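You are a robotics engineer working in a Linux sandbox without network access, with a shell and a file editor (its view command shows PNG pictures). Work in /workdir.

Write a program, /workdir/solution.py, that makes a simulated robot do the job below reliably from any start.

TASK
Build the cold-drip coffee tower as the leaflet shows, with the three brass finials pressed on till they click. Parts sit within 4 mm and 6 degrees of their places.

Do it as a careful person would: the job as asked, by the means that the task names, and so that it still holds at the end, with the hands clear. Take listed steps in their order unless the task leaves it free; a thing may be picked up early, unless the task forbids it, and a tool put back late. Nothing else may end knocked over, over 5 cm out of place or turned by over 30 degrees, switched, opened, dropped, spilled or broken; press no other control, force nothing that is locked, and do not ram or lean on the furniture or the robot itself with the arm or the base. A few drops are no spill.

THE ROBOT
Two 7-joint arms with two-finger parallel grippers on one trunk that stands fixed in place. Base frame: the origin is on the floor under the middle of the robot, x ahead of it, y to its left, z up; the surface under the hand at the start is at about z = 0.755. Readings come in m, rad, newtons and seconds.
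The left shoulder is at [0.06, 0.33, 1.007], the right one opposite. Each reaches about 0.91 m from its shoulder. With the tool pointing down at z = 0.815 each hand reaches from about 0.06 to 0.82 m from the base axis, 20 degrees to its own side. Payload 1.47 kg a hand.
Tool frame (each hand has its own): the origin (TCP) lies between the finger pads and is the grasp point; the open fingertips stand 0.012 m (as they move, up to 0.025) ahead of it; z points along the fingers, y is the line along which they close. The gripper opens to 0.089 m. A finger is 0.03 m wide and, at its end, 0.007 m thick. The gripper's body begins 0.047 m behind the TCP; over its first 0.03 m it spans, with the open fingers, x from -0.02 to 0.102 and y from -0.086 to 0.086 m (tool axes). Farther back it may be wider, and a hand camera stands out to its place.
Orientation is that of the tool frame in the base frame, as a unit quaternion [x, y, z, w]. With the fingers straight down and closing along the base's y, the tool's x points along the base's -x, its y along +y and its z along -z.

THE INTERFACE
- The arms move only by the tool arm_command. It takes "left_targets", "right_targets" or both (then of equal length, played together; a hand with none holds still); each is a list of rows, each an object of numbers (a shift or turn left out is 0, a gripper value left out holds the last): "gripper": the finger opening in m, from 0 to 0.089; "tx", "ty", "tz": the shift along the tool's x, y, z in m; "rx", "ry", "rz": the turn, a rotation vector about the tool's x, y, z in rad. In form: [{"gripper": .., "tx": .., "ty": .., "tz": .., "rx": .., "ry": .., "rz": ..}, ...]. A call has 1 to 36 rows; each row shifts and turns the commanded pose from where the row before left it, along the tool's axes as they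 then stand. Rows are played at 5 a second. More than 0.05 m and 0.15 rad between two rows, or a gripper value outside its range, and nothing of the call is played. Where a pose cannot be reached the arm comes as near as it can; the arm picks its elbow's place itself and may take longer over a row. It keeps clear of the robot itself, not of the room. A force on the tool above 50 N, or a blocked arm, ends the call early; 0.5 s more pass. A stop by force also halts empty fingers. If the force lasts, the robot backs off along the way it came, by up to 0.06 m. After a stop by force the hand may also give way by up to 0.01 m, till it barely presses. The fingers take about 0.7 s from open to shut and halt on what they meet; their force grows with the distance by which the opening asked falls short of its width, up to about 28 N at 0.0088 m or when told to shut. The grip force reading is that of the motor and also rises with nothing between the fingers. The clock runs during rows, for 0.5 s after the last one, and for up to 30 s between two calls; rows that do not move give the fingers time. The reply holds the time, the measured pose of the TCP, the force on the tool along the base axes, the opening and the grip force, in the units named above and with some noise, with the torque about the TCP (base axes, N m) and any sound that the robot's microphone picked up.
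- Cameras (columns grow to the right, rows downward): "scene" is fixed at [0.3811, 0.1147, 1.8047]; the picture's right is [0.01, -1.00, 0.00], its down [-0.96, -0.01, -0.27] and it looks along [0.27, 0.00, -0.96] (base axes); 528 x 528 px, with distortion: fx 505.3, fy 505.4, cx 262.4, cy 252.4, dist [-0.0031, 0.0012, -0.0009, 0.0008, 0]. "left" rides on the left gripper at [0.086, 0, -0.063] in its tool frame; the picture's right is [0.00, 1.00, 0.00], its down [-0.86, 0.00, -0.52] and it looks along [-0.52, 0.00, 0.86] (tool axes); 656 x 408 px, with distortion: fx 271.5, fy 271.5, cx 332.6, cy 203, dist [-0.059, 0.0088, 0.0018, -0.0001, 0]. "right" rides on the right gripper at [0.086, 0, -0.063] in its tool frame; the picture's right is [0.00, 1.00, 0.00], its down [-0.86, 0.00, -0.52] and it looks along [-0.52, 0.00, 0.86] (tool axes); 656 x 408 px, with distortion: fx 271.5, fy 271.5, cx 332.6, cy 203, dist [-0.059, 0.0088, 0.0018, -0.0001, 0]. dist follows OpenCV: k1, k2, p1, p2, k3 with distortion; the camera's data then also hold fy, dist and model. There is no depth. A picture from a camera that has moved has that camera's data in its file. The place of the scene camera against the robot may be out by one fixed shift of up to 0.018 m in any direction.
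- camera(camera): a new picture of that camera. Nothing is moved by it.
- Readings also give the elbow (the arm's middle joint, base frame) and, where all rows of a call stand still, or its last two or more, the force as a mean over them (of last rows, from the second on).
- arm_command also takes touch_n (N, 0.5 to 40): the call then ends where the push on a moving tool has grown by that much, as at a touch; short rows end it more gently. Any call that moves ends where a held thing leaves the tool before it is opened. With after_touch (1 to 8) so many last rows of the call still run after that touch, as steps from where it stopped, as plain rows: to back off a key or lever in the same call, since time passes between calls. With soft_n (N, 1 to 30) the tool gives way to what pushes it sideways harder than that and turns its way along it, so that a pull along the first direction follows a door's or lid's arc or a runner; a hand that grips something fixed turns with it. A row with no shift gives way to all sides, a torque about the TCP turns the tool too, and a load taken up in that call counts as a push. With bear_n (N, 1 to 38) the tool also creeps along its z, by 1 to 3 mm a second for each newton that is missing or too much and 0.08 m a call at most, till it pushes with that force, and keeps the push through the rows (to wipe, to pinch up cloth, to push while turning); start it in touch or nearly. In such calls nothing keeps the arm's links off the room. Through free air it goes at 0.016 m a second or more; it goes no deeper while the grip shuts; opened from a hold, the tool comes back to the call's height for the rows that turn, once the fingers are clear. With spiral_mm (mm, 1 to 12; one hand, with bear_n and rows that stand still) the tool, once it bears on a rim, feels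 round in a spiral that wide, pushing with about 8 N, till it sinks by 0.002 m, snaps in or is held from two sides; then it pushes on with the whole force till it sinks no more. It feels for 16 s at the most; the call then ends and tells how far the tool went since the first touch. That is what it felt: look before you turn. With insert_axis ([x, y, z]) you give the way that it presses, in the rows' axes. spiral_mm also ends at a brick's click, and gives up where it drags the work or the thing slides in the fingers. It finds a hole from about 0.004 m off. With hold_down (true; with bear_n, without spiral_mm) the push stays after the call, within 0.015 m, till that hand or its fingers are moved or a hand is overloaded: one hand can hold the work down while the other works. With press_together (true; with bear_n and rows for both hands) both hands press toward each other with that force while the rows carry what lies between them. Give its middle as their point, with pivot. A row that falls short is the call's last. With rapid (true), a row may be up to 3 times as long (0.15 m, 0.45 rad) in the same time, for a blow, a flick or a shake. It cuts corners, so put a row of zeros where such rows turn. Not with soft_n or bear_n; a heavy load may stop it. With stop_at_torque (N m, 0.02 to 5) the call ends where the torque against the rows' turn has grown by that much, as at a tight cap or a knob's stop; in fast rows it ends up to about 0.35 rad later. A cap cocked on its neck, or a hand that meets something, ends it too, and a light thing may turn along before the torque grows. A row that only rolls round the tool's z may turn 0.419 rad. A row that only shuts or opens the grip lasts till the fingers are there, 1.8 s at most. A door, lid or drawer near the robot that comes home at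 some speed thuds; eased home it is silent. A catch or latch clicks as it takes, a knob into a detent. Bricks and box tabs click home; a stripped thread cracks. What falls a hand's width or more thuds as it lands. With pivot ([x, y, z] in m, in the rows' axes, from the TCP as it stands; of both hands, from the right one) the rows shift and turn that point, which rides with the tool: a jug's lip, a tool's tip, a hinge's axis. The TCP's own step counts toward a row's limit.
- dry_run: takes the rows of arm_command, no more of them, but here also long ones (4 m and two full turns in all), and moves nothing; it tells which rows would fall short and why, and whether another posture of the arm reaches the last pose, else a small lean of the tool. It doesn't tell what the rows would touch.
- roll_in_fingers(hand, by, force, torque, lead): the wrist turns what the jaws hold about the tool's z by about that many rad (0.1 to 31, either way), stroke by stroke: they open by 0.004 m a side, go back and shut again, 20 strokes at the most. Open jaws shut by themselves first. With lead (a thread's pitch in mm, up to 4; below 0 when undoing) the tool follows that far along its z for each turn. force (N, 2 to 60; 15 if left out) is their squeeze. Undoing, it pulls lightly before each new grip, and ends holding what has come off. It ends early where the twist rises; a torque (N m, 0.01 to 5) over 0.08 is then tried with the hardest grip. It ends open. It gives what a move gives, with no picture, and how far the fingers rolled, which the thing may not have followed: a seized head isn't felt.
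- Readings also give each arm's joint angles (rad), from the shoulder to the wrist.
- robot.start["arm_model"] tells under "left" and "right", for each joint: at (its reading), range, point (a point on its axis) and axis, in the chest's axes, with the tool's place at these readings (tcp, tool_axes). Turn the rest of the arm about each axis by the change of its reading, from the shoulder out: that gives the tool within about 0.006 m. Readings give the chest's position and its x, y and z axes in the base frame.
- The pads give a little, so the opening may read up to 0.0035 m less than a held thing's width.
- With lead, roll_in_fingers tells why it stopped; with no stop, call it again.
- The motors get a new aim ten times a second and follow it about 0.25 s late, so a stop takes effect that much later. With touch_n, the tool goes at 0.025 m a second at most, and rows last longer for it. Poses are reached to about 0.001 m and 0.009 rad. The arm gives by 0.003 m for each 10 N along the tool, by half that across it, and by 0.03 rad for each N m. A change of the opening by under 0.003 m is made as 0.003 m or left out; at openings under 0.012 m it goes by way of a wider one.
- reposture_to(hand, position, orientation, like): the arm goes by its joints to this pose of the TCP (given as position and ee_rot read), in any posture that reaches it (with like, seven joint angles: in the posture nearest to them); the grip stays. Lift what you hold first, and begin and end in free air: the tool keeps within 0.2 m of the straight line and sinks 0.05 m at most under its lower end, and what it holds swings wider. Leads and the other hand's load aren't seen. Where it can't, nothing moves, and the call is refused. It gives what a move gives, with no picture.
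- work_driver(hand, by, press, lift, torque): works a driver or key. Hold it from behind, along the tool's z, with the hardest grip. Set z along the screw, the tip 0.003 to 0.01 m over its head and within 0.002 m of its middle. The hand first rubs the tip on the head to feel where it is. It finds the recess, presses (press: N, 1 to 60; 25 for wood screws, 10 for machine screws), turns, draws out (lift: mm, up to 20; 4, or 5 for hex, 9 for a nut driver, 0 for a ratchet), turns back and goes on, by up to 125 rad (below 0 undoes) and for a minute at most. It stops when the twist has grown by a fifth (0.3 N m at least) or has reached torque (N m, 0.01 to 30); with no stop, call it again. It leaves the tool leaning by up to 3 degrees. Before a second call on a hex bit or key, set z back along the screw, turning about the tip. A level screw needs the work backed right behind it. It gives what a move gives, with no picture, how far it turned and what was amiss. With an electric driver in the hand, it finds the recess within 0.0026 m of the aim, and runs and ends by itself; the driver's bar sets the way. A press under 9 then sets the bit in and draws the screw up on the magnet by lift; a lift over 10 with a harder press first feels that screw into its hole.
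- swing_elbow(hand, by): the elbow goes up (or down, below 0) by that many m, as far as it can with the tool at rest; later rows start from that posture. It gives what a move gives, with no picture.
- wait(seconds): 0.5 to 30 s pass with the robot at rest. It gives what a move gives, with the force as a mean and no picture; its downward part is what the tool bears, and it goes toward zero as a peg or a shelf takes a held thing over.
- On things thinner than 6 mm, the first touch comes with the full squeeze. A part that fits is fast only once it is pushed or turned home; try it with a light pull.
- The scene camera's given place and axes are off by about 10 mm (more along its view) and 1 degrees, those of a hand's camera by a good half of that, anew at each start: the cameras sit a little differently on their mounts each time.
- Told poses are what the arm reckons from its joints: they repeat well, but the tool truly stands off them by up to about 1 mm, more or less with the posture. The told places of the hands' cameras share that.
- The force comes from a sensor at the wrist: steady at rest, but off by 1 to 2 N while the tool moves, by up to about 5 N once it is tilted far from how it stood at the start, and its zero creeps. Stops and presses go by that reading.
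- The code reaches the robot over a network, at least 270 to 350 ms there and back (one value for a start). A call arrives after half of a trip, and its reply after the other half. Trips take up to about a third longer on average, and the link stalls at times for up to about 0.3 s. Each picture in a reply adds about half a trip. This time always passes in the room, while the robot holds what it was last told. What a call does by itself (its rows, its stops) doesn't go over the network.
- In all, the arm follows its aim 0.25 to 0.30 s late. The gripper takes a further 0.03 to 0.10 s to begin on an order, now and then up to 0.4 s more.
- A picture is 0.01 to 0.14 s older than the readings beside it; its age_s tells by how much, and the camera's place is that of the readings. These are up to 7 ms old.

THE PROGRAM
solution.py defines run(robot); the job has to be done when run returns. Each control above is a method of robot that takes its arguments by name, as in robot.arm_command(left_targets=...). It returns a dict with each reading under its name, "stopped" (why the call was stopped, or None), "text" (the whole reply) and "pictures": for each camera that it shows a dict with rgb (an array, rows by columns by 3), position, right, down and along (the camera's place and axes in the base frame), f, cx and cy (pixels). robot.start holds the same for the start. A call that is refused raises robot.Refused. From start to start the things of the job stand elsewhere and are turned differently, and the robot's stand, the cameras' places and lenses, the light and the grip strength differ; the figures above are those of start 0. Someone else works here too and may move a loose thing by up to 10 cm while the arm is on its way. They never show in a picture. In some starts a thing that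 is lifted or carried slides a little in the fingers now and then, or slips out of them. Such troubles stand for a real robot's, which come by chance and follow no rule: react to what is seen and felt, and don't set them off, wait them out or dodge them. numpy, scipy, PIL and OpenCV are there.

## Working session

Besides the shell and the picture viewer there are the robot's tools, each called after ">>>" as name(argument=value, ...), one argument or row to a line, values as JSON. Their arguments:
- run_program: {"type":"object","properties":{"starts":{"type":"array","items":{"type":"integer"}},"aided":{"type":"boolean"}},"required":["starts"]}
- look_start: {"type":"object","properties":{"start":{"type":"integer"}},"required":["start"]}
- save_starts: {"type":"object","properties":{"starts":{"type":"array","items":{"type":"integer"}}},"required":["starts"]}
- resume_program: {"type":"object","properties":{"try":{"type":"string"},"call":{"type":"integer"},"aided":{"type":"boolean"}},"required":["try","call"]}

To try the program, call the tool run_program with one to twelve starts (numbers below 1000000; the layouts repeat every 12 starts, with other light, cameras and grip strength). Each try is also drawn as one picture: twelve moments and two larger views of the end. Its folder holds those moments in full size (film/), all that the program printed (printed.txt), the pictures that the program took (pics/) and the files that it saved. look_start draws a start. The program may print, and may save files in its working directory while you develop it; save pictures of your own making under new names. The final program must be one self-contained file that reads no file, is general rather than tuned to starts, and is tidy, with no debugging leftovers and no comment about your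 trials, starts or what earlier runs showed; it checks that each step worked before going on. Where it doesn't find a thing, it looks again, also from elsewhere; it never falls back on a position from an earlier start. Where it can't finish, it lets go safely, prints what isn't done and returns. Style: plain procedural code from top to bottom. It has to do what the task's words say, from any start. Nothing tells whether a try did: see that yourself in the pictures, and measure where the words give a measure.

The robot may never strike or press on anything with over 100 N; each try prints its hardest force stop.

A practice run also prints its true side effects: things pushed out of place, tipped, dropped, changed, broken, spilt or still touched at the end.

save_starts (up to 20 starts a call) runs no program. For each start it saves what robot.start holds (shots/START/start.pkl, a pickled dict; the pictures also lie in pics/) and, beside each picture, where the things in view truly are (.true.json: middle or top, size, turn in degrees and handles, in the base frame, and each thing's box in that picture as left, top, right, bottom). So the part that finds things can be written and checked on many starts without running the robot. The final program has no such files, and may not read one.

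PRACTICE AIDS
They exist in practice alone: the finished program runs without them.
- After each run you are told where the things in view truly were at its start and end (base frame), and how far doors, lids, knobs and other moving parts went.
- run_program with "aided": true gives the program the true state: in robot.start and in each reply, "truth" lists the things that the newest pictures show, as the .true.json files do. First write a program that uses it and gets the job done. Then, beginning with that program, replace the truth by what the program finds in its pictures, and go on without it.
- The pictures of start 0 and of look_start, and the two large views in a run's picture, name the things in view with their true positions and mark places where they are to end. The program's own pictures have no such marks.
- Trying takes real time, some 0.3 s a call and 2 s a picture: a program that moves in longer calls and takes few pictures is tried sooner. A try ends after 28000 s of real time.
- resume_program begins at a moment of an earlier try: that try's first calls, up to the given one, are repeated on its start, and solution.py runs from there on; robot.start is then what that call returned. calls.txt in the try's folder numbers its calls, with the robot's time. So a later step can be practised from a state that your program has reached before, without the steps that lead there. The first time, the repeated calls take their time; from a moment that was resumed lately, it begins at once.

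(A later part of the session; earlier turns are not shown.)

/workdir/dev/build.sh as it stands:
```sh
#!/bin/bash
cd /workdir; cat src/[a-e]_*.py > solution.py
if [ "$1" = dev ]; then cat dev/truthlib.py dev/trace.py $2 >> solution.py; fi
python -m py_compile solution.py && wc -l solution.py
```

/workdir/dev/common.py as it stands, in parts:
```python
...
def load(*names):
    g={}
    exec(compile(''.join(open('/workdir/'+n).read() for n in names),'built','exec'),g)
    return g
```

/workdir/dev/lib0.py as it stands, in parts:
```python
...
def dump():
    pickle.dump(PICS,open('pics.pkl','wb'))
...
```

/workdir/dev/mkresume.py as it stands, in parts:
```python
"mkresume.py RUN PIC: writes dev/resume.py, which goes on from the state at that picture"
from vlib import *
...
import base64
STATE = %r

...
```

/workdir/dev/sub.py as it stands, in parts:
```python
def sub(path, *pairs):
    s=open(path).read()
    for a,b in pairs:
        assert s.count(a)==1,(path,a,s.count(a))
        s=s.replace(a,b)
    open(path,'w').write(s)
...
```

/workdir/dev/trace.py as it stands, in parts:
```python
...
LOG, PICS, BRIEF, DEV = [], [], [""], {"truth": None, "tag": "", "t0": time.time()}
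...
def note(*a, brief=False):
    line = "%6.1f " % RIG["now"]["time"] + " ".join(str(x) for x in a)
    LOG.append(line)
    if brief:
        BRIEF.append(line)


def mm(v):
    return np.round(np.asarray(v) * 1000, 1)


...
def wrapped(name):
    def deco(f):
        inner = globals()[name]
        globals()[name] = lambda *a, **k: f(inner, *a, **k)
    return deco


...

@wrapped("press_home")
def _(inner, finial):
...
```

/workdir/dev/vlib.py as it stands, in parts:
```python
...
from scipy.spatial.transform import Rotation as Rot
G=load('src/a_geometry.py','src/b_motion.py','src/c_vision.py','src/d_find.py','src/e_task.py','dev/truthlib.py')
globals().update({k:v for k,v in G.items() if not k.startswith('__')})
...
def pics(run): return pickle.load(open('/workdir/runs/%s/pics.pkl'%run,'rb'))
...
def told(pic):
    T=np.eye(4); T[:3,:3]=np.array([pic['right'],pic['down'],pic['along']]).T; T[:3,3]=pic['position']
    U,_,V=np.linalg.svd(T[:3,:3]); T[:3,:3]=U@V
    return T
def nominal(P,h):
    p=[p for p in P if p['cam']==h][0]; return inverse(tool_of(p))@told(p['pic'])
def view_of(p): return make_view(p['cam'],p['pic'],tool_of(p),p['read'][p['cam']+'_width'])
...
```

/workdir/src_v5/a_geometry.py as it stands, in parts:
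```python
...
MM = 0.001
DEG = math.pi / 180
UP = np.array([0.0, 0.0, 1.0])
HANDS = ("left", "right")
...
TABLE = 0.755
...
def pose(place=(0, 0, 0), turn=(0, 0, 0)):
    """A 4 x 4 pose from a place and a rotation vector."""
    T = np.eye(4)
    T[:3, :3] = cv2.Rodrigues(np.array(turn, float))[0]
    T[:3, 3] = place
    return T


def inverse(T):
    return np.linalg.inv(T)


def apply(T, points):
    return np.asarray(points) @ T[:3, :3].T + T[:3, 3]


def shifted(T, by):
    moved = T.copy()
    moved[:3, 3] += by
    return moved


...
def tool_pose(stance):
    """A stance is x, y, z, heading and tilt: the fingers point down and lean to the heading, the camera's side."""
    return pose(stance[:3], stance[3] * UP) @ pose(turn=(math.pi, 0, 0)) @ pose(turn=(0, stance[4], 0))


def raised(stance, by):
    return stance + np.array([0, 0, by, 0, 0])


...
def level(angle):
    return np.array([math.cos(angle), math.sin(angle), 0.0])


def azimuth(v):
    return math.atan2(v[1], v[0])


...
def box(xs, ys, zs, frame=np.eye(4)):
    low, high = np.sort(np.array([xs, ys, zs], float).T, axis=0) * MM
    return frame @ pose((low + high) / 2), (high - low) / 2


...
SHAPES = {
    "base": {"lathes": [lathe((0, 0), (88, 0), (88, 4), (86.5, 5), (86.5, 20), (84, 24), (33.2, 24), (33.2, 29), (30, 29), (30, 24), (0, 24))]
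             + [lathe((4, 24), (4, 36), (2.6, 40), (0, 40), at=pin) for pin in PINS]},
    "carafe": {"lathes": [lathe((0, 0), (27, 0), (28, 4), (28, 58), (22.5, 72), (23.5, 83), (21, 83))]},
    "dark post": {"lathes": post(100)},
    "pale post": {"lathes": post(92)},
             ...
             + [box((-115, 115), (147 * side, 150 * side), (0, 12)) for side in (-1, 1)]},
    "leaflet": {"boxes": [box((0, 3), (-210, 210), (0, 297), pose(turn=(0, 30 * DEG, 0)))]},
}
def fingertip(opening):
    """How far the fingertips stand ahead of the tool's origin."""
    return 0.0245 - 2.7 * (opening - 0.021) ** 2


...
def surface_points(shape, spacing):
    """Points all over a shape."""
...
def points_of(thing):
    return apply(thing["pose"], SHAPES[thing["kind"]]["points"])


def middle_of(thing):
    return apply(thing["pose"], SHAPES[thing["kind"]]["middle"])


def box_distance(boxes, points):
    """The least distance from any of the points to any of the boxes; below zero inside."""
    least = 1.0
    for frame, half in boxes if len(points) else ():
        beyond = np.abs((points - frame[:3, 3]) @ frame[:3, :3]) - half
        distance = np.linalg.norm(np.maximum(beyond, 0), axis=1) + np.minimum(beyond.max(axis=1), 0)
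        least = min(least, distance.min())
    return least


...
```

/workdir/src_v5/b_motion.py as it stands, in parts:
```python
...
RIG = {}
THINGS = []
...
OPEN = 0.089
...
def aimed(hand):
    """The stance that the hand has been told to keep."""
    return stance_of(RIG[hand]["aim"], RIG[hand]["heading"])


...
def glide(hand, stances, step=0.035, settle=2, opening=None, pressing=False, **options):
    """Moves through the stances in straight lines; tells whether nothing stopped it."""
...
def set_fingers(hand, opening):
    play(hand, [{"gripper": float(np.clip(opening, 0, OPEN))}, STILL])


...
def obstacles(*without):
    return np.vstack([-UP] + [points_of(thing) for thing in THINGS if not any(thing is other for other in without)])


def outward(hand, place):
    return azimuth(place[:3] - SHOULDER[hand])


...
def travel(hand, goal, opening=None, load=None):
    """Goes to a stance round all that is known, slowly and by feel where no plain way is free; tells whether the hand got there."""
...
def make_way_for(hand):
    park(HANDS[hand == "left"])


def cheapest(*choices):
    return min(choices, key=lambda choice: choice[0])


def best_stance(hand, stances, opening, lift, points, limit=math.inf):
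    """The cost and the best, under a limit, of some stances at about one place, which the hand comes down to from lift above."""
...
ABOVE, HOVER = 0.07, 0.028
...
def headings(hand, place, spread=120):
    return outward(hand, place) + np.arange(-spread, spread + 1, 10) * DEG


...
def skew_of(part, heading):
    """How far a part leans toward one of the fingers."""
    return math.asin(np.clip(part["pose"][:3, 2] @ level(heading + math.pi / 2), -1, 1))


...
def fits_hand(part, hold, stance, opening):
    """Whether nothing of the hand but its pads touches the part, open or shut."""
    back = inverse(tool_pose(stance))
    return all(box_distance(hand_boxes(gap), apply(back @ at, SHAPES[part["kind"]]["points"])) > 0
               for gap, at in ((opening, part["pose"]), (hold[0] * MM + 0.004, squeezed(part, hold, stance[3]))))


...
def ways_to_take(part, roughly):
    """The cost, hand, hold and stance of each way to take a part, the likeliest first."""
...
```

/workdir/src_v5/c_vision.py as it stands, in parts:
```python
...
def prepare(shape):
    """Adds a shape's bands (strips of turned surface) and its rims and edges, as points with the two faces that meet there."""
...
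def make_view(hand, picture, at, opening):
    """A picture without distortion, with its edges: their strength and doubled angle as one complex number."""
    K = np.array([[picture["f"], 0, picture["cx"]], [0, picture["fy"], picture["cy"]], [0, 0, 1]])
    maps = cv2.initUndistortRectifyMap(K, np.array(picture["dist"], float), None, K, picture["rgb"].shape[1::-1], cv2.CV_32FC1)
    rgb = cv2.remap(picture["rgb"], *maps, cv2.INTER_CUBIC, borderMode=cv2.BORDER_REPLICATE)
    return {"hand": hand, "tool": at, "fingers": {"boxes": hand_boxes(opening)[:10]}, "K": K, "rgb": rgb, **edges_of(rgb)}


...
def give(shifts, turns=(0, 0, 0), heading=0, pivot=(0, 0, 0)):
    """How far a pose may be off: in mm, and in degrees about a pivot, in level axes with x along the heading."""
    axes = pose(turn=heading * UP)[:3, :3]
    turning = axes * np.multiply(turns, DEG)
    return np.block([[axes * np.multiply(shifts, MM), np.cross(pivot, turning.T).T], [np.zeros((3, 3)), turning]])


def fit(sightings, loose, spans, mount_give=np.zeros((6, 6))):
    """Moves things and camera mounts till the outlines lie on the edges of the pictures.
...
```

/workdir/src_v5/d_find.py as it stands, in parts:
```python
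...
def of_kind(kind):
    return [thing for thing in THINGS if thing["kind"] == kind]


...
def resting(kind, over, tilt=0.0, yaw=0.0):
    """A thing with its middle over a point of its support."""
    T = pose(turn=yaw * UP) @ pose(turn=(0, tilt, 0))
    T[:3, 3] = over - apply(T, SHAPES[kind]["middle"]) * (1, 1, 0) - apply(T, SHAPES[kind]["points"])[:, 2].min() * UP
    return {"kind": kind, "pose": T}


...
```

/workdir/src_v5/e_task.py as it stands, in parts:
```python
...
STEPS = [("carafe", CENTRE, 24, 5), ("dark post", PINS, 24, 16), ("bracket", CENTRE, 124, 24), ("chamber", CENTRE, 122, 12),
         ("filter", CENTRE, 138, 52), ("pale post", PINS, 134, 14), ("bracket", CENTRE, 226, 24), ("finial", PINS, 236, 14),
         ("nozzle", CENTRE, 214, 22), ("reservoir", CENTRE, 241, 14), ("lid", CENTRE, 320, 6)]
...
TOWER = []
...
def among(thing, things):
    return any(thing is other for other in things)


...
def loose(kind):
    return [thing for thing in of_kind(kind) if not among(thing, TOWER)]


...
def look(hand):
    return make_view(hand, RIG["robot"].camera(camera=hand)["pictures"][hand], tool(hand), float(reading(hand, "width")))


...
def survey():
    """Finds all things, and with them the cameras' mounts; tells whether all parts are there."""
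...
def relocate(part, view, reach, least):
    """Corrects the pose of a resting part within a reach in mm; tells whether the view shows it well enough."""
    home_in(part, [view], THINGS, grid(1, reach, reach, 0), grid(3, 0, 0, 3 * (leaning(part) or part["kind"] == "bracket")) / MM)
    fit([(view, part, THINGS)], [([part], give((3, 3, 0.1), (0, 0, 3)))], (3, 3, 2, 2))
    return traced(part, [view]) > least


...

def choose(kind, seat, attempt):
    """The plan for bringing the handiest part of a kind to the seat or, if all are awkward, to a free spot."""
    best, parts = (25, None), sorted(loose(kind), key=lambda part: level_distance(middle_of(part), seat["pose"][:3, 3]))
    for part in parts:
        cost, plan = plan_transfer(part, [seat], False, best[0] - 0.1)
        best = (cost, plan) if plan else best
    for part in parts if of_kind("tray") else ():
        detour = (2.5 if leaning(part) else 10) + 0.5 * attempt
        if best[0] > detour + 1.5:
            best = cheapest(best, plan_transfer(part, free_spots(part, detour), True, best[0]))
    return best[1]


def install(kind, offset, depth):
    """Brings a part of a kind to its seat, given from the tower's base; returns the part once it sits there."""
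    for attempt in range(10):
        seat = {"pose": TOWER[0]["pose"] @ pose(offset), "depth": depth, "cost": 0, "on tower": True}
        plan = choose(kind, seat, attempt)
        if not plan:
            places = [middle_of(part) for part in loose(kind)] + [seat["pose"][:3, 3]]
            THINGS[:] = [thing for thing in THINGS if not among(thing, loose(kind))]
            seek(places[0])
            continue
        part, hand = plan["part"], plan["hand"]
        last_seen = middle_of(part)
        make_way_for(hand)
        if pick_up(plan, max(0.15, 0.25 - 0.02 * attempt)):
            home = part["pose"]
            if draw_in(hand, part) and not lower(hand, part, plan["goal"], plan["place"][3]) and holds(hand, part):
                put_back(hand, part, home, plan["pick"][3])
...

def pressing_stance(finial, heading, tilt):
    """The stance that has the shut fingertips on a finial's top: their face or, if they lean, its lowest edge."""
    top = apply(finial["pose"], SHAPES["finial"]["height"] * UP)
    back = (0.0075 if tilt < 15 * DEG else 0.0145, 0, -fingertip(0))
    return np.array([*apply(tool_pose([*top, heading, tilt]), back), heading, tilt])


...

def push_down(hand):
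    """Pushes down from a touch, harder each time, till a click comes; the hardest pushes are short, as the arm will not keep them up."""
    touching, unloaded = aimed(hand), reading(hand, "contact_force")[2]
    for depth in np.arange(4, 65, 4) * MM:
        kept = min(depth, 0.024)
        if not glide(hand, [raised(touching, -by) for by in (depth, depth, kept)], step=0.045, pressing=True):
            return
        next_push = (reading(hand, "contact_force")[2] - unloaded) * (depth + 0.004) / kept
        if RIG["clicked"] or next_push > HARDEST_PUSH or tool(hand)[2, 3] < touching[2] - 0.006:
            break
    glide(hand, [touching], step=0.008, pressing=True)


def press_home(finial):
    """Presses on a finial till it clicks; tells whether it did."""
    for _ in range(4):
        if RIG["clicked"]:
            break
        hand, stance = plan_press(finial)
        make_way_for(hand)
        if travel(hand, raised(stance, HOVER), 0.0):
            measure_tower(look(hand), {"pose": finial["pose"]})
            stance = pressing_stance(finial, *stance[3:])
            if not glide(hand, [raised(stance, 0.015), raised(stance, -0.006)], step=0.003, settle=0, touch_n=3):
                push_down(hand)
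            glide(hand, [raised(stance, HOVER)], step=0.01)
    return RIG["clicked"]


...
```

View /tmp/s.png

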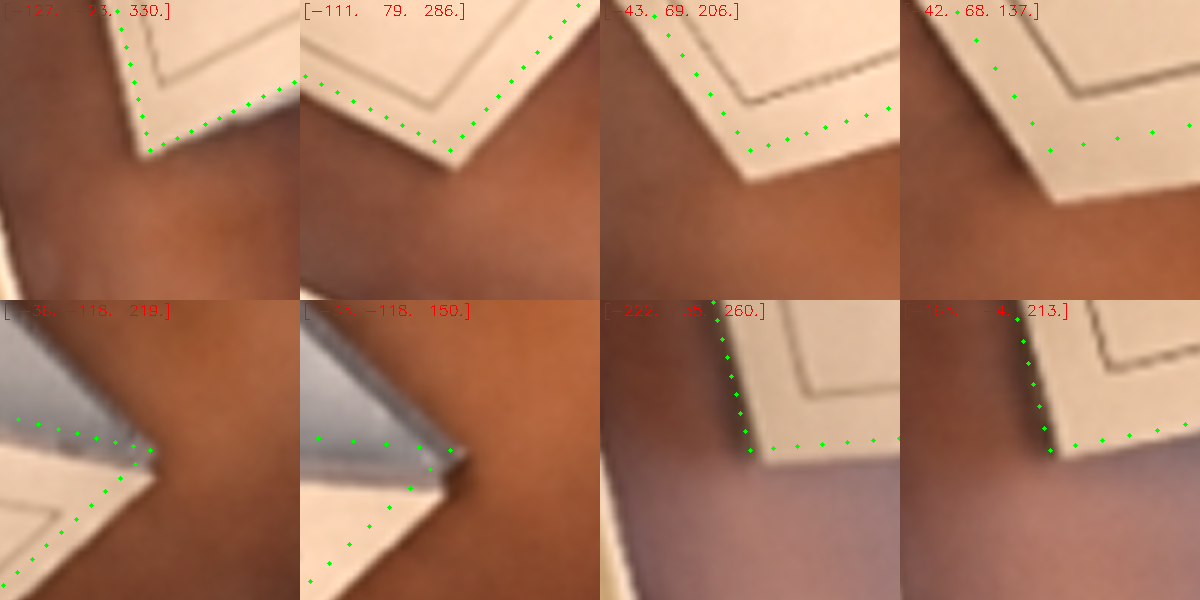

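```bash
cd /workdir/dev && sed -n 75,205p ../src/c_vision.py; cat > w4.py <<'EOF'
from vlib import *
for run in ('013_start227','013_start218','013_start204','013_start219'):
    P=pics(run)
    for h in HANDS: RIG[h]={'mount':[q for q in P if q['cam']==h][-1]['mount']}
    L=[t for t in P[-1]['things'] if t['kind']=='leaflet'][0]
    V=[(view_of(p),[t for t in p['things'] if t['kind']!='leaflet'] or [t for t in P[14]['things'] if t['kind']!='leaflet']) for p in P[::2]]
    for thick in (.3,):
        S={'boxes':[box((0,thick),(-210,210),(0,297))]}; S['points']=surface_points(S,.012); S['middle']=np.array([0,0,.15]); S['reach']=.26; prepare(S); SHAPES['face']=S
        F={'kind':'face','pose':L['pose']@pose((-.004,0,.004),(0,30*DEG,0))}
        fit([(v,F,o) for v,o in V],[([F],give((10,10,10),(3,3,3)))],(6,5,4,3,2,2))
        D=inverse(L['pose'])@F['pose']
        print(run,np.round(L['pose'][:3,3]*1000,1),np.round(D[:3,3]*1000,1),np.round(Rot.from_matrix(D[:3,:3]).as_rotvec()/DEG,2),'top',np.round(apply(D,[0,0,.297])*1000,1),flush=True)
EOF
python w4.py
```

```text
# ---------------------------------------------------------------- pictures

BINS = 12


def make_view(hand, picture, at, opening):
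    """A picture without distortion, with its edges: their strength and doubled angle as one complex number."""
    K = np.array([[picture["f"], 0, picture["cx"]], [0, picture["fy"], picture["cy"]], [0, 0, 1]])
    maps = cv2.initUndistortRectifyMap(K, np.array(picture["dist"], float), None, K, picture["rgb"].shape[1::-1], cv2.CV_32FC1)
    rgb = cv2.remap(picture["rgb"], *maps, cv2.INTER_CUBIC, borderMode=cv2.BORDER_REPLICATE)
    return {"hand": hand, "tool": at, "fingers": {"boxes": hand_boxes(opening)[:10]}, "K": K, "rgb": rgb, **edges_of(rgb)}


def edges_of(rgb):
    smooth = cv2.GaussianBlur(rgb.astype(np.float32), (0, 0), 0.6)
    slope = (cv2.Scharr(smooth, -1, 1, 0) + 1j * cv2.Scharr(smooth, -1, 0, 1)) / 32
    edges = (slope ** 2).sum(axis=2).astype(np.complex64)
    faint = 1.5 + 0.02 * cv2.GaussianBlur(smooth.mean(axis=2), (0, 0), 3)
    size = np.sqrt(np.abs(edges))
    ridge = np.maximum(size - cv2.GaussianBlur(size, (0, 0), 2), 0)
    strength = ridge ** 2 / (ridge ** 2 + faint ** 2 / 2)
    echoes = []
    for angle in np.arange(BINS) * 2 * math.pi / BINS:
        echo = strength * np.maximum(np.cos(np.angle(edges) - np.float32(angle)), 0) ** 4
        echoes.append(255 * cv2.GaussianBlur(cv2.dilate(echo, np.ones((3, 3))), (0, 0), 0.8))
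    red, green, blue = np.log(smooth + 8).transpose(2, 0, 1)
    return {"edges": np.dstack([edges.real, edges.imag]), "faint": faint, "echoes": np.array(echoes, np.uint8),
            "tones": np.dstack([red - blue, 2 * green - red - blue])}


def camera(view):
    return view["tool"] @ RIG[view["hand"]]["mount"]


def pixels_of(view, points):
    """The pixels of points that are given in the camera's frame."""
    return points[..., :2] / np.maximum(points[..., 2:], 0.001) * view["K"].diagonal()[:2] + view["K"][:2, 2]


def in_frame(view, pixels):
    return ((pixels > 4) & (pixels < np.array(view["rgb"].shape[1::-1]) - 5)).all(axis=-1)


def unblocked(view, points, others):
    """Which of the points, in the base frame, neither the fingers nor the other things hide."""
    eye, back = camera(view)[:3, 3], inverse(view["tool"])
    free = ~hidden(view["fingers"], apply(back, eye), apply(back, points))
    rays = unit(points - eye)
    for other in others:
        shape = SHAPES[other["kind"]]
        middle = apply(other["pose"], shape["middle"]) - eye
        near = free & ((rays @ middle) ** 2 > middle @ middle - shape["reach"] ** 2)
        if near.any():
            back = inverse(other["pose"])
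            free[near] = ~hidden(shape, apply(back, eye), apply(back, points[near]))
    return free


def sight(view, thing, others):
    """The visible outline of a thing: points in its frame, their pixels, the normals there and the lengths in pixels."""
    T = inverse(camera(view)) @ thing["pose"]
    points, tangents = thing.get("wires") or contour(SHAPES[thing["kind"]], inverse(T)[:3, 3])
    pixels = pixels_of(view, apply(T, points))
    shown = in_frame(view, pixels)
    if "wires" not in thing and shown.any():
        shown[shown] = unblocked(view, apply(thing["pose"], points[shown]), [other for other in others if other is not thing])
    run = pixels_of(view, apply(T, (points + tangents)[shown])) - pixels[shown]
    return points[shown], pixels[shown], unit(run)[:, ::-1] * (1, -1), np.linalg.norm(run, axis=1)


def nearest_edges(view, pixels, normals, span):
    """How far along its normal the likeliest edge lies from each pixel, and how sure it is."""
    steps = np.arange(-span - 1, span + 1.1, 0.5)
    lines = (pixels[:, None] + steps[:, None] * normals[:, None]).astype(np.float32)
    edges = cv2.remap(view["edges"], lines, None, cv2.INTER_CUBIC, borderMode=cv2.BORDER_REPLICATE)
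    doubled = (normals[:, :1] + 1j * normals[:, 1:]) ** 2
    size = np.sqrt(np.maximum(edges[..., 0] * doubled.real + edges[..., 1] * doubled.imag, 0))
    before, peak, after = size[:, :-2], size[:, 1:-1], size[:, 2:]
    faint = view["faint"][pixels[:, 1].astype(int), pixels[:, 0].astype(int), None]
    sure = peak ** 2 / (peak ** 2 + (2 * faint) ** 2) * (peak > before) * (peak >= after)
    best = np.arange(len(pixels)), (sure * peak ** 0.5 * np.exp(-1.5 * (steps[1:-1] / span) ** 2)).argmax(axis=1)
    between = (after - before)[best] / np.maximum((2 * peak - before - after)[best], 1e-6) / 4
    return steps[1:-1][best[1]] + np.clip(between, -0.25, 0.25), sure[best]


def give(shifts, turns=(0, 0, 0), heading=0, pivot=(0, 0, 0)):
    """How far a pose may be off: in mm, and in degrees about a pivot, in level axes with x along the heading."""
    axes = pose(turn=heading * UP)[:3, :3]
    turning = axes * np.multiply(turns, DEG)
    return np.block([[axes * np.multiply(shifts, MM), np.cross(pivot, turning.T).T], [np.zeros((3, 3)), turning]])


def fit(sightings, loose, spans, mount_give=np.zeros((6, 6))):
    """Moves things and camera mounts till the outlines lie on the edges of the pictures.

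    A sighting is a view, a thing and the things that may hide it; loose lists pairs of a rigid group of things and its give.
    """
    slots = {id(thing): (12 + 6 * k, group[0]) for k, (group, _) in enumerate(loose) for thing in group}
    gives = np.zeros((12 + 6 * len(loose),) * 2)
    for k, block in enumerate([mount_give, mount_give] + [block for _, block in loose]):
        gives[6 * k:6 * k + 6, 6 * k:6 * k + 6] = block
    total = np.zeros(len(gives))
    for span in spans:
        stiffness, pull = np.eye(len(gives)), -total
        for view, thing, others in sightings:
            points, pixels, normals, lengths = sight(view, thing, others)
            if len(points) < 6:
                continue
            miss, sure = nearest_edges(view, pixels, normals, span)
            eye = camera(view)
            seen = apply(inverse(eye) @ thing["pose"], points)
            rate = normals * view["K"].diagonal()[:2] / seen[:, 2:]
            rate = np.c_[rate, -(rate * seen[:, :2]).sum(axis=1) / seen[:, 2]]
            rows, first = np.zeros((len(points), len(gives))), 6 * HANDS.index(view["hand"])
            rows[:, first:first + 6] = -np.c_[rate, np.cross(seen, rate)]
            if id(thing) in slots:
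                (first, leader), rate = slots[id(thing)], rate @ eye[:3, :3].T
                rows[:, first:first + 6] = np.c_[rate, np.cross(apply(thing["pose"], points) - leader["pose"][:3, 3], rate)]
            rows = rows @ gives
            weight = sure * np.minimum(lengths, 3) / (8 + lengths.sum() / 50) / (1 + (2.5 * miss / span) ** 2) ** 2 * 4
            stiffness, pull = stiffness + rows.T * weight @ rows, pull + rows.T @ (weight * miss)
        step = np.linalg.solve(stiffness, pull)
        total, twists = total + step, (gives @ step).reshape(-1, 2, 3)
        for hand, twist in zip(HANDS, twists):
            RIG[hand]["mount"] = RIG[hand]["mount"] @ pose(*twist)
        for (group, _), (shift, turn) in zip(loose, twists[2:]):
            about = group[0]["pose"][:3, 3]
            for thing in group:
                thing["pose"] = pose(about + shift, turn) @ shifted(thing["pose"], -about)
013_start227 [746.  101.9 755. ] [-3.4 -1.2  5.8] [-0.04 29.97 -0.17] top [145.   -1.2 263.1]
013_start218 [745.3   0.7 755. ] [-2.  -0.7  5.3] [-0.02 29.88 -0.03] top [145.9  -0.6 262.8]
013_start204 [796.7 101.1 755. ] [-3.7 -0.8  5.4] [ 0.11 29.81 -0.23] top [143.9  -1.6 263.1]
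013_start219 [751.6 -52.2 755. ] [-3.3 -1.2  4.4] [-0.24 29.27 -0.01] top [141.9  -0.  263.5]
```

```bash
cd /workdir && grep -h "== " runs/01[0-5]*/log.txt | grep -v "!!" | grep -o "^.*cost [0-9.]*" | awk '{c=$NF; if (c>6) print}' | sed 's/  */ /g' | cut -c1-170 | awk '{print $NF, $0}' | sort -n | cut -d' ' -f3- | tail -40; cat dev/sub.py
```

```text
429.3 == pale post#10 left open 42.0 pick [761. 191. 784.] [-36. 18.] place [609. 318. 790.] [-69. 18.] SPOT 90 hold (22, 60, 78) skew 0 cost 6.9
477.3 == dark post#4 right open 42.0 pick [ 639. -162. 787.] [-23. -6.] place [ 591. -361. 812.] [98. 84.] SPOT 0 hold (22, 32, 50) skew -0 cost 9.0
701.6 == pale post#10 left open 42.0 pick [713. 96. 784.] [-66. 12.] place [520. 204. 787.] [-85. 22.] SPOT 90 hold (22, 60, 78) skew 0 cost 9.1
709.9 == finial#14 right open 39.0 pick [ 592. -111. 784.] [-73. -12.] place [ 535. -222. 789.] [-56. -12.] SPOT 90 hold (19, -20, 8) skew -0 cost 9.1
501.6 == pale post#10 left open 42.0 pick [698. 98. 781.] [-162. 0.] place [502. 247. 786.] [-12. 0.] SPOT 90 hold (22, -4, 16) skew -0 cost 9.6
396.8 == dark post#4 left open 42.0 pick [651. 137. 808.] [-131. 18.] place [ 603. -146. 790.] [-23. 18.] SPOT 90 hold (22, -4, 16) skew -0 cost 11.3
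936.7 == lid#17 right open 77.0 pick [624. -97. 786.] [-117. -24.] place [ 701. -141. 787.] [87. 72.] SPOT 50 hold (57, -20, 9) skew -0 cost 11.3
824.8 == finial#14 right open 28.0 pick [ 562. -304. 786.] [-73. 0.] place [ 651. -250. 786.] [77. 0.] SPOT 90 hold (19, -20, 8) skew 0 cost 11.6
962.0 == lid#17 right open 83.9 pick [ 673. -205. 787.] [-31. -24.] place [ 628. -145. 787.] [99. 73.] SPOT 50 hold (57, -20, 9) skew 11 cost 14.5
475.6 == pale post#10 left open 31.0 pick [729. 99. 783.] [-85. 6.] place [515. 236. 787.] [-75. 6.] SPOT 90 hold (22, 28, 46) skew -0 cost 21.7
546.6 == pale post#10 left open 31.0 pick [730. 99. 783.] [-85. 6.] place [515. 236. 787.] [-75. 6.] SPOT 90 hold (22, 28, 46) skew 0 cost 24.0
641.3 == pale post#10 left open 43.7 pick [726. 130. 785.] [-65. 24.] place [506. 266. 790.] [-75. 24.] SPOT 90 hold (22, -4, 16) skew -20 cost 24.9
def sub(path, *pairs):
    s=open(path).read()
    for a,b in pairs:
        assert s.count(a)==1,(path,a,s.count(a))
        s=s.replace(a,b)
    open(path,'w').write(s)
def between(path, first, last, new):
    s=open(path).read(); a=s.index(first); b=s.index(last,a)
    open(path,'w').write(s[:a]+new+s[b:])
```

```bash
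cd /workdir && nproc && python - <<'EOF'
import sys; sys.path.insert(0,'dev')
from sub import *
sub('src/a_geometry.py',('box((0, 3), (-210, 210), (0, 297), pose(turn=(0, 30 * DEG, 0)))','box((0, 3), (-210, 210), (0, 297), pose(0.005 * UP, (0, 30 * DEG, 0)))'))
EOF
cat > dev/w5.py <<'EOF'
"coverage of drags and grasps at the leaflet's foot"
from q2 import *
import multiprocessing as mp
def scene(run,n):
    P=pics(run); p=[p for p in P if sum(p['tower'])==n][0]
    T=[dict(t) for t in p['things']]
    for t in T:
        if t['kind']=='leaflet': t['pose']=shifted(t['pose'],(-.0033,0,0))
    return T,p['tower']
def best_pick(part):
    points,best=obstacles(part),25
    for cost,hand,hold,pick in ways_to_take(part,True):
        skew=abs(skew_of(part,pick[3]))
        for spare,extra in ((0.02,0),(0.009,1.5)):
            opening=hold[0]*MM/math.cos(skew)+0.031*math.tan(skew)+spare
            left=best-cost-extra
            c,free=best_stance(hand,[pick] if left>0 and opening<OPEN else [],opening-.002,ABOVE,points,left)
            if free is not None and fits_hand(part,hold,pick,opening): best=cost+extra+c
    return best
def drag_cost(part,family):
    points=obstacles(part); best=(25,None,None); r=SHAPES[part['kind']]['radius']
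    tops=[apply(part['pose'],z*UP)+r*UP for z in ((.009,) if part['kind']=='finial' else (.015,.046,.08))]
    for hand in HANDS:
        for top in tops:
            S=[]
            if family=='x':
                for h in (-20,0,20,160,180,200,-160,-180,-200):
                    for t in ((0,12,24,30,36,42) if abs(h)<90 else (6,0,-6,-12,-24)):
                        x=-.011 if abs(h)<90 else .011
                        tt=t*DEG*(1 if abs(h)<90 else -1)
                        c=top+r*(np.array([-math.sin(tt),0,math.cos(tt)])-UP)
                        S.append(np.array([*apply(tool_pose([*c,h*DEG,t*DEG]),(-x,0,-fingertip(0))),h*DEG,t*DEG]))
            else:
                for h in (60,75,90,105,120,-60,-75,-90,-105,-120):
                    for t in (0,12,24,36):
                        c=top+np.array([family,0,0])
                        S.append(np.array([*apply(tool_pose([*c,h*DEG,t*DEG]),(.0145,0,-fingertip(0))),h*DEG,t*DEG]))
            S=[s for s in S if abs(s[3]-outward(hand,s))<math.pi]
            c,s=best_stance(hand,S,0,ABOVE,points,best[0])
            if s is not None: best=(c,hand,s)
    return '%4.1f %s'%(best[0],(best[1][0]+'%4.0f %3.0f'%tuple(best[2][3:]/DEG)) if best[1] else ' '*9)
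def job(a):
    (T,flags),kind,dy=a
    THINGS[:]=[t for t,fl in zip(T,flags) if fl or t['kind']!=kind]
    base=of_kind('base')[0]['pose'][:3,3]; L=of_kind('leaflet')[0]['pose']; r=SHAPES[kind]['radius']
    y=base[1]+dy*MM; x=L[0,3]-math.sqrt(r*r-(r-.005)**2)
    out='%-9s dy %4d gap %3.0f  '%(kind,dy,(L[0,3]-base[0]-.088)*1000)
    part=resting(kind,np.array([x,y,TABLE]),90*DEG,90*DEG)
    out+=' | '.join(drag_cost(part,fam) for fam in ('x',0,.005))+' || '
    for back in (0,8,16,24):
        part=resting(kind,np.array([x-back*MM,y,TABLE]),90*DEG,90*DEG)
        out+='%5.1f'%best_pick(part)
    return out
if __name__=='__main__':
    jobs=[]
    for run in ('013_start227','013_start218','013_start204'):
        for kind,n in (('finial',14),('pale post',10)):
            s=scene(run,n); jobs+=[(s,kind,dy) for dy in (-150,-100,-50,0,60,120)]
    with mp.Pool(int(sys.argv[1])) as pool:
        for o in pool.imap(job,jobs): print(o,flush=True)
EOF
cd dev && export OMP_NUM_THREADS=1 OPENBLAS_NUM_THREADS=1 && time timeout 570 python w5.py $(nproc)
```

```text
2
finial    dy -150 gap  52   1.2 r   0  42 |  0.7 r  60  36 |  1.4 r  60  36 ||  23.5 16.9  5.5  3.5
finial    dy -100 gap  52   1.6 r   0  24 |  0.7 r  60  36 |  1.4 r  60  36 ||  25.0 18.8  5.2  3.1
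finial    dy  -50 gap  52  25.0           |  0.8 r  60  36 |  1.3 r  60  36 ||  22.7 16.4  6.5  3.4
finial    dy    0 gap  52  25.0           | 12.4 r  75  36 |  4.3 r  75  36 ||  25.0 22.2 14.1 16.7
finial    dy   60 gap  52  25.0           |  1.1 l -75  36 |  3.7 l -75  36 ||  25.0 15.5  4.8  2.8
finial    dy  120 gap  52  16.1 l 160   0 |  0.7 l -60  36 |  1.6 l -60  36 ||  23.7 17.2  3.5  1.8
pale post dy -150 gap  53   0.2 l  20  42 |  0.2 r  75  36 |  0.7 r  75  36 ||  20.5 14.8  4.1  2.2
real	9m30.010s
user	0m0.512s
sys	0m0.245s
```

```bash
cd /workdir && python - <<'EOF'
import sys; sys.path.insert(0,'dev')
from sub import *
s=open('src/e_task.py').read()
a=s.index('def pressing_stance'); b=s.index('def push_down')
s=s[:a]+s[b:]
open('src/e_task.py','w').write(s)
open('src/b_motion.py','a').write('''

def pressing_stance(spot, heading, tilt):
    """The stance that has the shut fingertips on a spot: their face or, if they lean, its lowest edge."""
    back = (0.0075 if tilt < 15 * DEG else 0.0145, 0, -fingertip(0))
    return np.array([*apply(tool_pose([*spot, heading, tilt]), back), heading, tilt])


def plan_press(part, spot, stroke=None):
    """The cost, hand and stance for pressing on a spot of a part; for a stroke, the fingertips' lowest edge runs along it."""
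    points, plans = obstacles(part), []
    for hand in HANDS:
        turns = [heading for heading in headings(hand, spot) if stroke is None or abs(level(heading) @ stroke) < 0.55]
        for tilt in np.arange(0 if stroke is None else 18, 49, 6) * DEG:
            cost, stance = best_stance(hand, [pressing_stance(spot, heading, tilt) for heading in turns], 0, HOVER, points)
            plans.append((cost + 2 * tilt ** 2 + 2 * np.linalg.norm(aimed(hand)[:3] - spot), hand, stance))
    return cheapest(*plans)
''')
sub('src/a_geometry.py',('''def box_distance(''','''def top_of(thing):
    """The middle of a thing's highest points."""
    points = points_of(thing)
    height = points[:, 2].max()
    return np.r_[np.average(points[:, :2], axis=0, weights=np.maximum(0, points[:, 2] + 0.004 - height)), height]


def box_distance('''))
sub('src/e_task.py',
('''        hand, stance = plan_press(finial)
''','''        _, hand, stance = plan_press(finial, top_of(finial))
'''),
('''pressing_stance(finial, *stance[3:])''','''pressing_stance(top_of(finial), *stance[3:])'''),
('''            if not glide(hand, [raised(stance, 0.015), raised(stance, -0.006)], step=0.003, settle=0, touch_n=3):
''','''            if touch(hand, stance):
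'''),
('''def choose(kind''','''def touch(hand, stance):
    """Feels down through a stance; tells whether the hand met something."""
    return not glide(hand, [raised(stance, 0.015), raised(stance, -0.006)], step=0.003, settle=0, touch_n=3)


def drag_clear(part):
    """Rolls or drags a low part, under the shut fingertips, away from what hems it in."""
    others, quarters = cKDTree(obstacles(part)), azimuth(part["pose"][:3, 2]) + np.arange(4) * 90 * DEG
    stroke = max(map(level, quarters), key=lambda way: others.query(points_of(part) + 0.012 * way)[0].mean())
    for _ in range(2 if np.ptp(points_of(part)[:, 2]) < 0.06 else 0):
        cost, hand, stance = plan_press(part, top_of(part) - 0.004 * stroke, stroke)
        make_way_for(hand)
        if cost > 15 or not travel(hand, raised(stance, ABOVE), 0.04) or not relocate(part, look(hand), 7, 0.15):
            return
        stance = pressing_stance(top_of(part) - 0.004 * stroke, *stance[3:])
        set_fingers(hand, 0)
        if touch(hand, stance):
            bearing = raised(aimed(hand), -0.003)
            glide(hand, [bearing, bearing + np.r_[0.018 * stroke, 0, 0]], step=0.003, pressing=True)
            part["pose"] = shifted(part["pose"], 0.009 * stroke)
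        glide(hand, [raised(aimed(hand), HOVER)], step=0.004)


def choose(kind'''),
('best, parts = (25, None), sorted','best, parts = (13 + 1.5 * attempt, None), sorted'),
('''            THINGS[:] = [thing for thing in THINGS if not among(thing, loose(kind))]
''','''            for part in loose(kind)[:1]:
                drag_clear(part)
            THINGS[:] = [thing for thing in THINGS if not among(thing, loose(kind))]
'''))
EOF
cat > dev/w6.py <<'EOF'
"resume state for a clean run: things from a dev run of the layout, mounts from its own survey pictures"
from vlib import *
import json, base64, re
from PIL import Image
d='/workdir/runs/017_start1211/pics/'
P=pics('013_start227')
fs=sorted(glob.glob(d+'*.png'))[3:15]
views=[]
for h in HANDS: RIG[h]={'mount':nominal(P,h)}
for f in fs:
    j=json.load(open(f[:-4]+'.json')); j['rgb']=np.array(Image.open(f).convert('RGB')); h=f[:-4].split('_')[-1]
    views.append(make_view(h,j,told(j)@inverse(nominal(P,h)),.0889))
G['tour']=lambda back=0: list(views)
THINGS.clear(); print(survey(), [(t['kind'],np.round(t['pose'][:3,3]*1000,1).tolist(),round(t['agreement'],2)) for t in THINGS if t['kind'] in ('base','leaflet')])
base=TOWER[0]
for kind,places,h,depth in STEPS[:8]:
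    for pl in places:
        part=loose(kind)[0]; part['pose']=base['pose']@pose(np.array([*pl,h])*MM); TOWER.append(part)
pickle.dump(([dict(t) for t in THINGS],[among(t,TOWER) for t in THINGS],{h:RIG[h]['mount'] for h in HANDS}),open('/tmp/state1211.pkl','wb'))
print([np.round(t['pose'][:3,3]*1000).tolist() for t in of_kind('finial')])
EOF
cd dev && python w6.py; grep -n "" ../runs/017_start1211/calls.txt | sed -n 268,300p | cut -d: -f2 | tr '\n' ';'
```

```text
True [('leaflet', [743.6, 99.6, 755.0], 0.79), ('base', [602.9, 107.7, 755.1], 0.72)]
[[574.0, 166.0, 991.0], [567.0, 54.0, 991.0], [668.0, 103.0, 991.0]]
268 703.2 s arm_command;269 703.4 s camera;270 705.3 s arm_command;271 707.1 s arm_command;272 714.0 s arm_command;273 714.3 s camera;274 719.0 s arm_command;275 720.5 s arm_command;276 722.5 s arm_command;277 722.8 s camera;278 728.4 s arm_command;279 731.6 s arm_command;280 731.9 s camera;281 735.4 s arm_command;282 737.3 s arm_command;283 739.1 s arm_command;284 740.9 s arm_command;285 742.5 s arm_command;286 744.3 s arm_command;287 776.4 s arm_command;288 776.7 s camera;289 780.8 s arm_command;290 781.1 s camera;291 786.1 s arm_command;292 788.1 s swing_elbow;293 789.3 s arm_command;294 789.6 s camera;295 800.5 s arm_command;296 800.7 s camera;297 804.8 s arm_command;298 805.1 s camera;299 810.2 s arm_command;300 810.5 s camera;
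```

```bash
cd /workdir && ls runs/017_start1211/film; python - <<'EOF'
from PIL import Image
import glob
fs=sorted(glob.glob('/workdir/runs/017_start1211/film/*'))
im=Image.open(fs[9]); print(im.size); im.save('/tmp/s.png')
EOF
```

```text
00_0s.png
01_39s.png
02_106s.png
03_138s.png
04_200s.png
05_294s.png
06_415s.png
07_593s.png
08_846s.png
09_1023s.png
10_1213s.png
11_1384s.png
(640, 400)
```

```bash
cd /workdir/dev && cat > w7.py <<'EOF'
from vlib import *
import base64,re
T,flags,mounts=pickle.load(open('/tmp/state1211.pkl','rb'))
keep=[k for k,t in enumerate(T) if not (t['kind']=='finial' and t['pose'][1,3]<.07)]
state=([T[k] for k in keep],[flags[k] for k in keep],mounts,'left')
s=open('resume.py').read()
s=re.sub(r"STATE = b'.*'",lambda m:"STATE = %r"%base64.b64encode(pickle.dumps(state)),s)
open('resume.py','w').write(s)
EOF
python w7.py && cd .. && python - <<'EOF'
import sys; sys.path.insert(0,'dev')
from sub import *
sub('dev/trace.py',('''@wrapped("press_home")''','''@wrapped("plan_press")
def _(inner, part, spot, stroke=None):
    r = inner(part, spot, stroke)
    if stroke is not None:
        note("!! == drag", DEV["tag"], mm(middle_of(part)).round(), "stroke", stroke.round(2), "cost %.1f" % r[0], r[1], r[2] is not None and np.round(r[2][3:] / DEG), brief=True)
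    return r


@wrapped("press_home")'''))
EOF
dev/build.sh dev dev/resume.py
```

```text
1816 solution.py
```

>>> resume_program(
  try="017_start1211",
  call=294,
)

```text
start 1211: the program ran to its end; ended at 1123 s after 99 calls; force stops 0; side effects: none; picture: runs/018_start1211/film.png
truly, at the start (base frame, m): tower base middle [0.603, 0.109, 0.775], turned -93.0 degrees; dark post middle [0.623, 0.519, 0.822], turned -86.0 degrees; pale post middle [0.676, 0.471, 0.818], turned -86.0 degrees; dark post middle [0.631, 0.414, 0.822], turned -86.0 degrees; pale post middle [0.684, 0.373, 0.818], turned -86.0 degrees; dark post middle [0.638, 0.324, 0.822], turned -86.0 degrees; pale post middle [0.691, 0.283, 0.818], turned -86.0 degrees; tower bracket middle [0.526, 0.457, 0.765], turned -86.0 degrees; tower bracket middle [0.559, 0.341, 0.765], turned -26.0 degrees; amber carafe middle [0.66, -0.1, 0.801], turned -90.0 degrees; coffee chamber middle [0.66, -0.19, 0.794], turned -90.0 degrees; ceramic filter middle [0.525, -0.105, 0.793], turned -90.0 degrees; drip nozzle middle [0.638, -0.351, 0.775], turned 52.0 degrees; water reservoir middle [0.66, -0.28, 0.803], turned -90.0 degrees; reservoir lid middle [0.525, -0.285, 0.773], turned -90.0 degrees; brass finial middle [0.582, -0.145, 0.773], turned -90.0 degrees
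truly, at the end (base frame, m): tower base middle [0.603, 0.109, 0.775], turned -93.0 degrees; dark post middle [0.574, 0.166, 0.841], turned -143.0 degrees; pale post middle [0.574, 0.167, 0.947], turned -113.0 degrees; dark post middle [0.567, 0.055, 0.841], turned -84.0 degrees; dark post middle [0.667, 0.105, 0.841], turned -106.0 degrees; pale post middle [0.667, 0.105, 0.947], turned -106.0 degrees; tower bracket middle [0.594, 0.095, 0.986], turned 146.0 degrees; tower bracket middle [0.596, 0.123, 0.884], turned 27.0 degrees; amber carafe middle [0.603, 0.108, 0.82], turned -101.0 degrees; coffee chamber middle [0.603, 0.108, 0.911], turned -7.0 degrees; ceramic filter middle [0.603, 0.109, 0.926], turned -101.0 degrees; water reservoir middle [0.603, 0.108, 1.039], turned -1.0 degrees; reservoir lid middle [0.603, 0.109, 1.088], turned -1.0 degrees; brass finial middle [0.567, 0.055, 1.004], turned 1.0 degrees; brass finial middle [0.574, 0.167, 1.004], turned -116.0 degrees; cream serving tray middle [0.585, 0.395, 0.764], turned -86.0 degrees
None

real 1647 s
```

```bash
cd /workdir && cat runs/018_start1211/brief.txt && grep -n -A26 "== drag" runs/018_start1211/log.txt | cut -c1-190 | head -60
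```

```text
 806.1 recognise 1 4 s [('finial', [733.0, 9.0, 765.0], 85, 0.45)]
 830.0 recognise 1 2 s [('finial', [736.0, 10.0, 767.0], 89, np.float64(0.48))]
 830.0 !! no plan finial#14
 830.0 !! == drag finial#14 [736.  10. 767.] stroke [-1.    0.03  0.  ] cost 3.2 right [67. 36.]
 871.4 !! == drag finial#14 [724.  14. 767.] stroke [-1.    0.03  0.  ] cost 0.9 right [67. 30.]
 926.8 recognise 1 3 s [('finial', [715.0, 10.0, 764.0], 90, 0.51)]
 926.8 == finial#14 right open 44.8 pick [714.  -0. 784.] [-93. -12.] place [ 553.   67. 1014.] [-43.  78.] seat cost 8.5 11.5 s
 961.3 !! == plain finial#14 [713.   1. 809.] [ 553.   66. 1057.] NONE goal 0.00 2.6 s
 961.3 !! == winding finial#14 [713.   1. 809.] [ 553.   66. 1057.] 2 0.5 s
20: 830.0 !! == drag finial#14 [736.  10. 767.] stroke [-1.    0.03  0.  ] cost 3.2 right [67. 36.]
21- 852.0     arm_com l 16 [ 449.3  449.4 1049.5] [ 0.2 25. ] F [-0.5  0.5 -1. ] w 0.0 22.5 q [-0.7 -0.6  0.2  2.4  0.4  0.9 -0.6] sag [-20.  42.   3.]   
22- 856.9     arm_com r 20 [739.8  10.9 874.1] [66.8 36.2] F [ 1.1 -0.6  0.2] w 40.0 0.1 q [ 0.1  0.9  0.4  1.3  0.3  0.6 -1.1] sag [-15.  40.   5.]   
23- 856.9   pic 6
24- 856.9   relocate True a 0.56 moved [-3.6  2.9 -0. ] 
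25- 859.1     arm_com r 2 [739.8  10.8 874.3] [66.8 36.2] F [ 1.  -0.5  0.1] w 0.0 22.0 q [ 0.1  0.9  0.4  1.3  0.3  0.6 -1.1] sag [-15.  40.   5.]   
26- 865.5     arm_com r 27 [737.3  12.7 801.4] [66.8 36.1] F [ 1.2 -0.2  0.5] w 0.0 22.2 q [ 0.1  1.   0.4  1.3  0.3  0.5 -1.1] sag [-18.  47.   6.]  stopped in row 27 (right hand): the forc
27- 868.5     arm_com r 11 [720.   12.7 801.7] [66.8 36.4] F [ 1.  -0.7  3.8] w 0.0 21.8 q [ 0.1  0.9  0.4  1.4  0.3  0.4 -1.1] sag [-21.  53.   7.]   
28- 871.4     arm_com r 10 [718.9  13.3 826.7] [66.8 36.2] F [ 1.  -0.4  0. ] w 0.0 21.8 q [ 0.1  0.9  0.4  1.4  0.3  0.5 -1.1] sag [-20.  51.   7.]   
29: 871.4 !! == drag finial#14 [724.  14. 767.] stroke [-1.    0.03  0.  ] cost 0.9 right [67. 30.]
30- 875.1     arm_com r 5 [728.5  16.7 873.5] [67.5 30.2] F [ 1.1 -0.6  0. ] w 40.0 0.1 q [ 0.2  0.9  0.3  1.2  0.2  0.7 -1. ] sag [-12.  31.   2.]   
31- 875.1   pic 7
32- 875.1   relocate True a 0.56 moved [-0.3 -0.4 -0. ] 
33- 877.2     arm_com r 2 [728.5  16.7 873.4] [67.5 30.2] F [ 1.  -0.5 -0.1] w 0.0 23.0 q [ 0.2  0.9  0.3  1.2  0.2  0.7 -1. ] sag [-12.  31.   2.]   
34- 883.6     arm_com r 27 [728.4  15.6 801.2] [67.5 30.2] F [0.9 0.2 0.8] w 0.0 22.5 q [ 0.2  1.   0.3  1.2  0.2  0.6 -1. ] sag [-15.  37.   3.]  stopped in row 27 (right hand): the force o
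35- 886.6     arm_com r 11 [710.6  15.8 801.6] [67.5 30.3] F [ 1.1 -0.4  3.5] w 0.0 23.0 q [ 0.2  0.9  0.3  1.4  0.2  0.5 -1. ] sag [-18.  42.   5.]   
36- 889.5     arm_com r 10 [710.5  16.5 826.6] [67.6 30.1] F [ 0.9 -0.8  0.1] w 0.0 22.3 q [ 0.2  0.9  0.3  1.4  0.2  0.6 -1. ] sag [-16.  39.   5.]   
37- 894.4     arm_com r 20 [ 448.8 -449.5 1049.9] [-0.2 25. ] F [ 1.5 -0.5  0.3] w 0.0 22.5 q [-0.4 -0.6  0.   2.5  0.2  0.8 -0.5] sag [-2. -3.  0.]   
38- 903.2     arm_com l 24 [584.6 -10.4 930.2] [34.9 39.6] F [-0.4  0.2 -0.3] w 0.0 22.2 q [-1.4 -1.2  1.7  1.7  0.6  1.   1. ] sag [125. 150. 129.]   
39- 905.3     swing_e l 0.129 [585.1 -10.2 930.2] [35.  39.8] F [-0.4  0.8 -1. ] w 0.0 22.9 q [-1.9 -0.6  2.5  1.7 -0.5  0.9  1.6] sag [44. 46.  9.]   
40- 906.5     arm_com l 2 [584.7 -10.5 929.9] [34.9 39.7] F [-0.8  0.5 -0.9] w 0.0 22.9 q [-1.9 -0.6  2.5  1.7 -0.5  0.9  1.6] sag [44. 46.  9.]   
41- 906.5   pic 8
42- 910.9     arm_com l 14 [697.7 -48.1 930.2] [-25.2  24.9] F [-0.8  1.  -1. ] w 0.0 22.7 q [-2.3 -0.7  2.7  1.3  0.3  0.7 -0.1] sag [23. 40.  6.]   
43- 910.9   pic 9
44- 918.9     arm_com l 26 [ 449.9  449.6 1049.7] [-0.2 25. ] F [-0.5  0.5 -0.8] w 0.0 22.1 q [-2.5  0.9  2.3  2.4 -0.7  1.   0.2] sag [  31. -192.   58.]   
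45- 922.7     repostu l 0 [ 449.7  450.2 1050.4] [-0. 25.] F [-0.8  0.7 -1. ] w 0.0 23.2 q [-0.3 -0.6 -0.   2.5  0.2  0.8 -0.5] sag [ 1. -4.  0.]   
46- 926.8     arm_com l 16 [762.4 143.9 928.7] [-65.4  39.8] F [-0.8  0.9 -1.2] w 0.0 23.0 q [ 0.   0.7  0.1  1.3  0.7  0.8 -1.4] sag [ -1. -15.   0.]   
47- 926.8   pic 10
48- 926.8 recognise 1 3 s [('finial', [715.0, 10.0, 764.0], 90, 0.51)]
49- 926.8 == finial#14 right open 44.8 pick [714.  -0. 784.] [-93. -12.] place [ 553.   67. 1014.] [-43.  78.] seat cost 8.5 11.5 s
50- 946.2     arm_com l 16 [ 449.8  450.1 1049.5] [ 0.1 25.1] F [-0.6  0.4 -0.8] w 0.0 22.9 q [-0.3 -0.6 -0.   2.5  0.2  0.8 -0.4] sag [ 3. -7. -0.]   
51- 951.0     arm_com r 19 [714.3   0.  853.9] [-93.4 -12.1] F [ 0.3 -0.5  0.2] w 44.7 0.2 q [ 0.2  1.1  0.5  0.8 -0.3  1.2  2.1] sag [-12.  28.   6.]   
52- 951.0   pic 11
53- 951.0   relocate True a 0.41 moved [ 0.3  2.1 -0. ] 
54- 956.1     arm_com r 19 [712.3   1.8 784.9] [-93.4 -12.2] F [-1.5 -0.4  2.9] w 44.5 0.0 q [ 0.2  1.2  0.5  0.9 -0.3  1.1  2.1] sag [-14.  34.   9.]   
55- 956.1   pic 12
```

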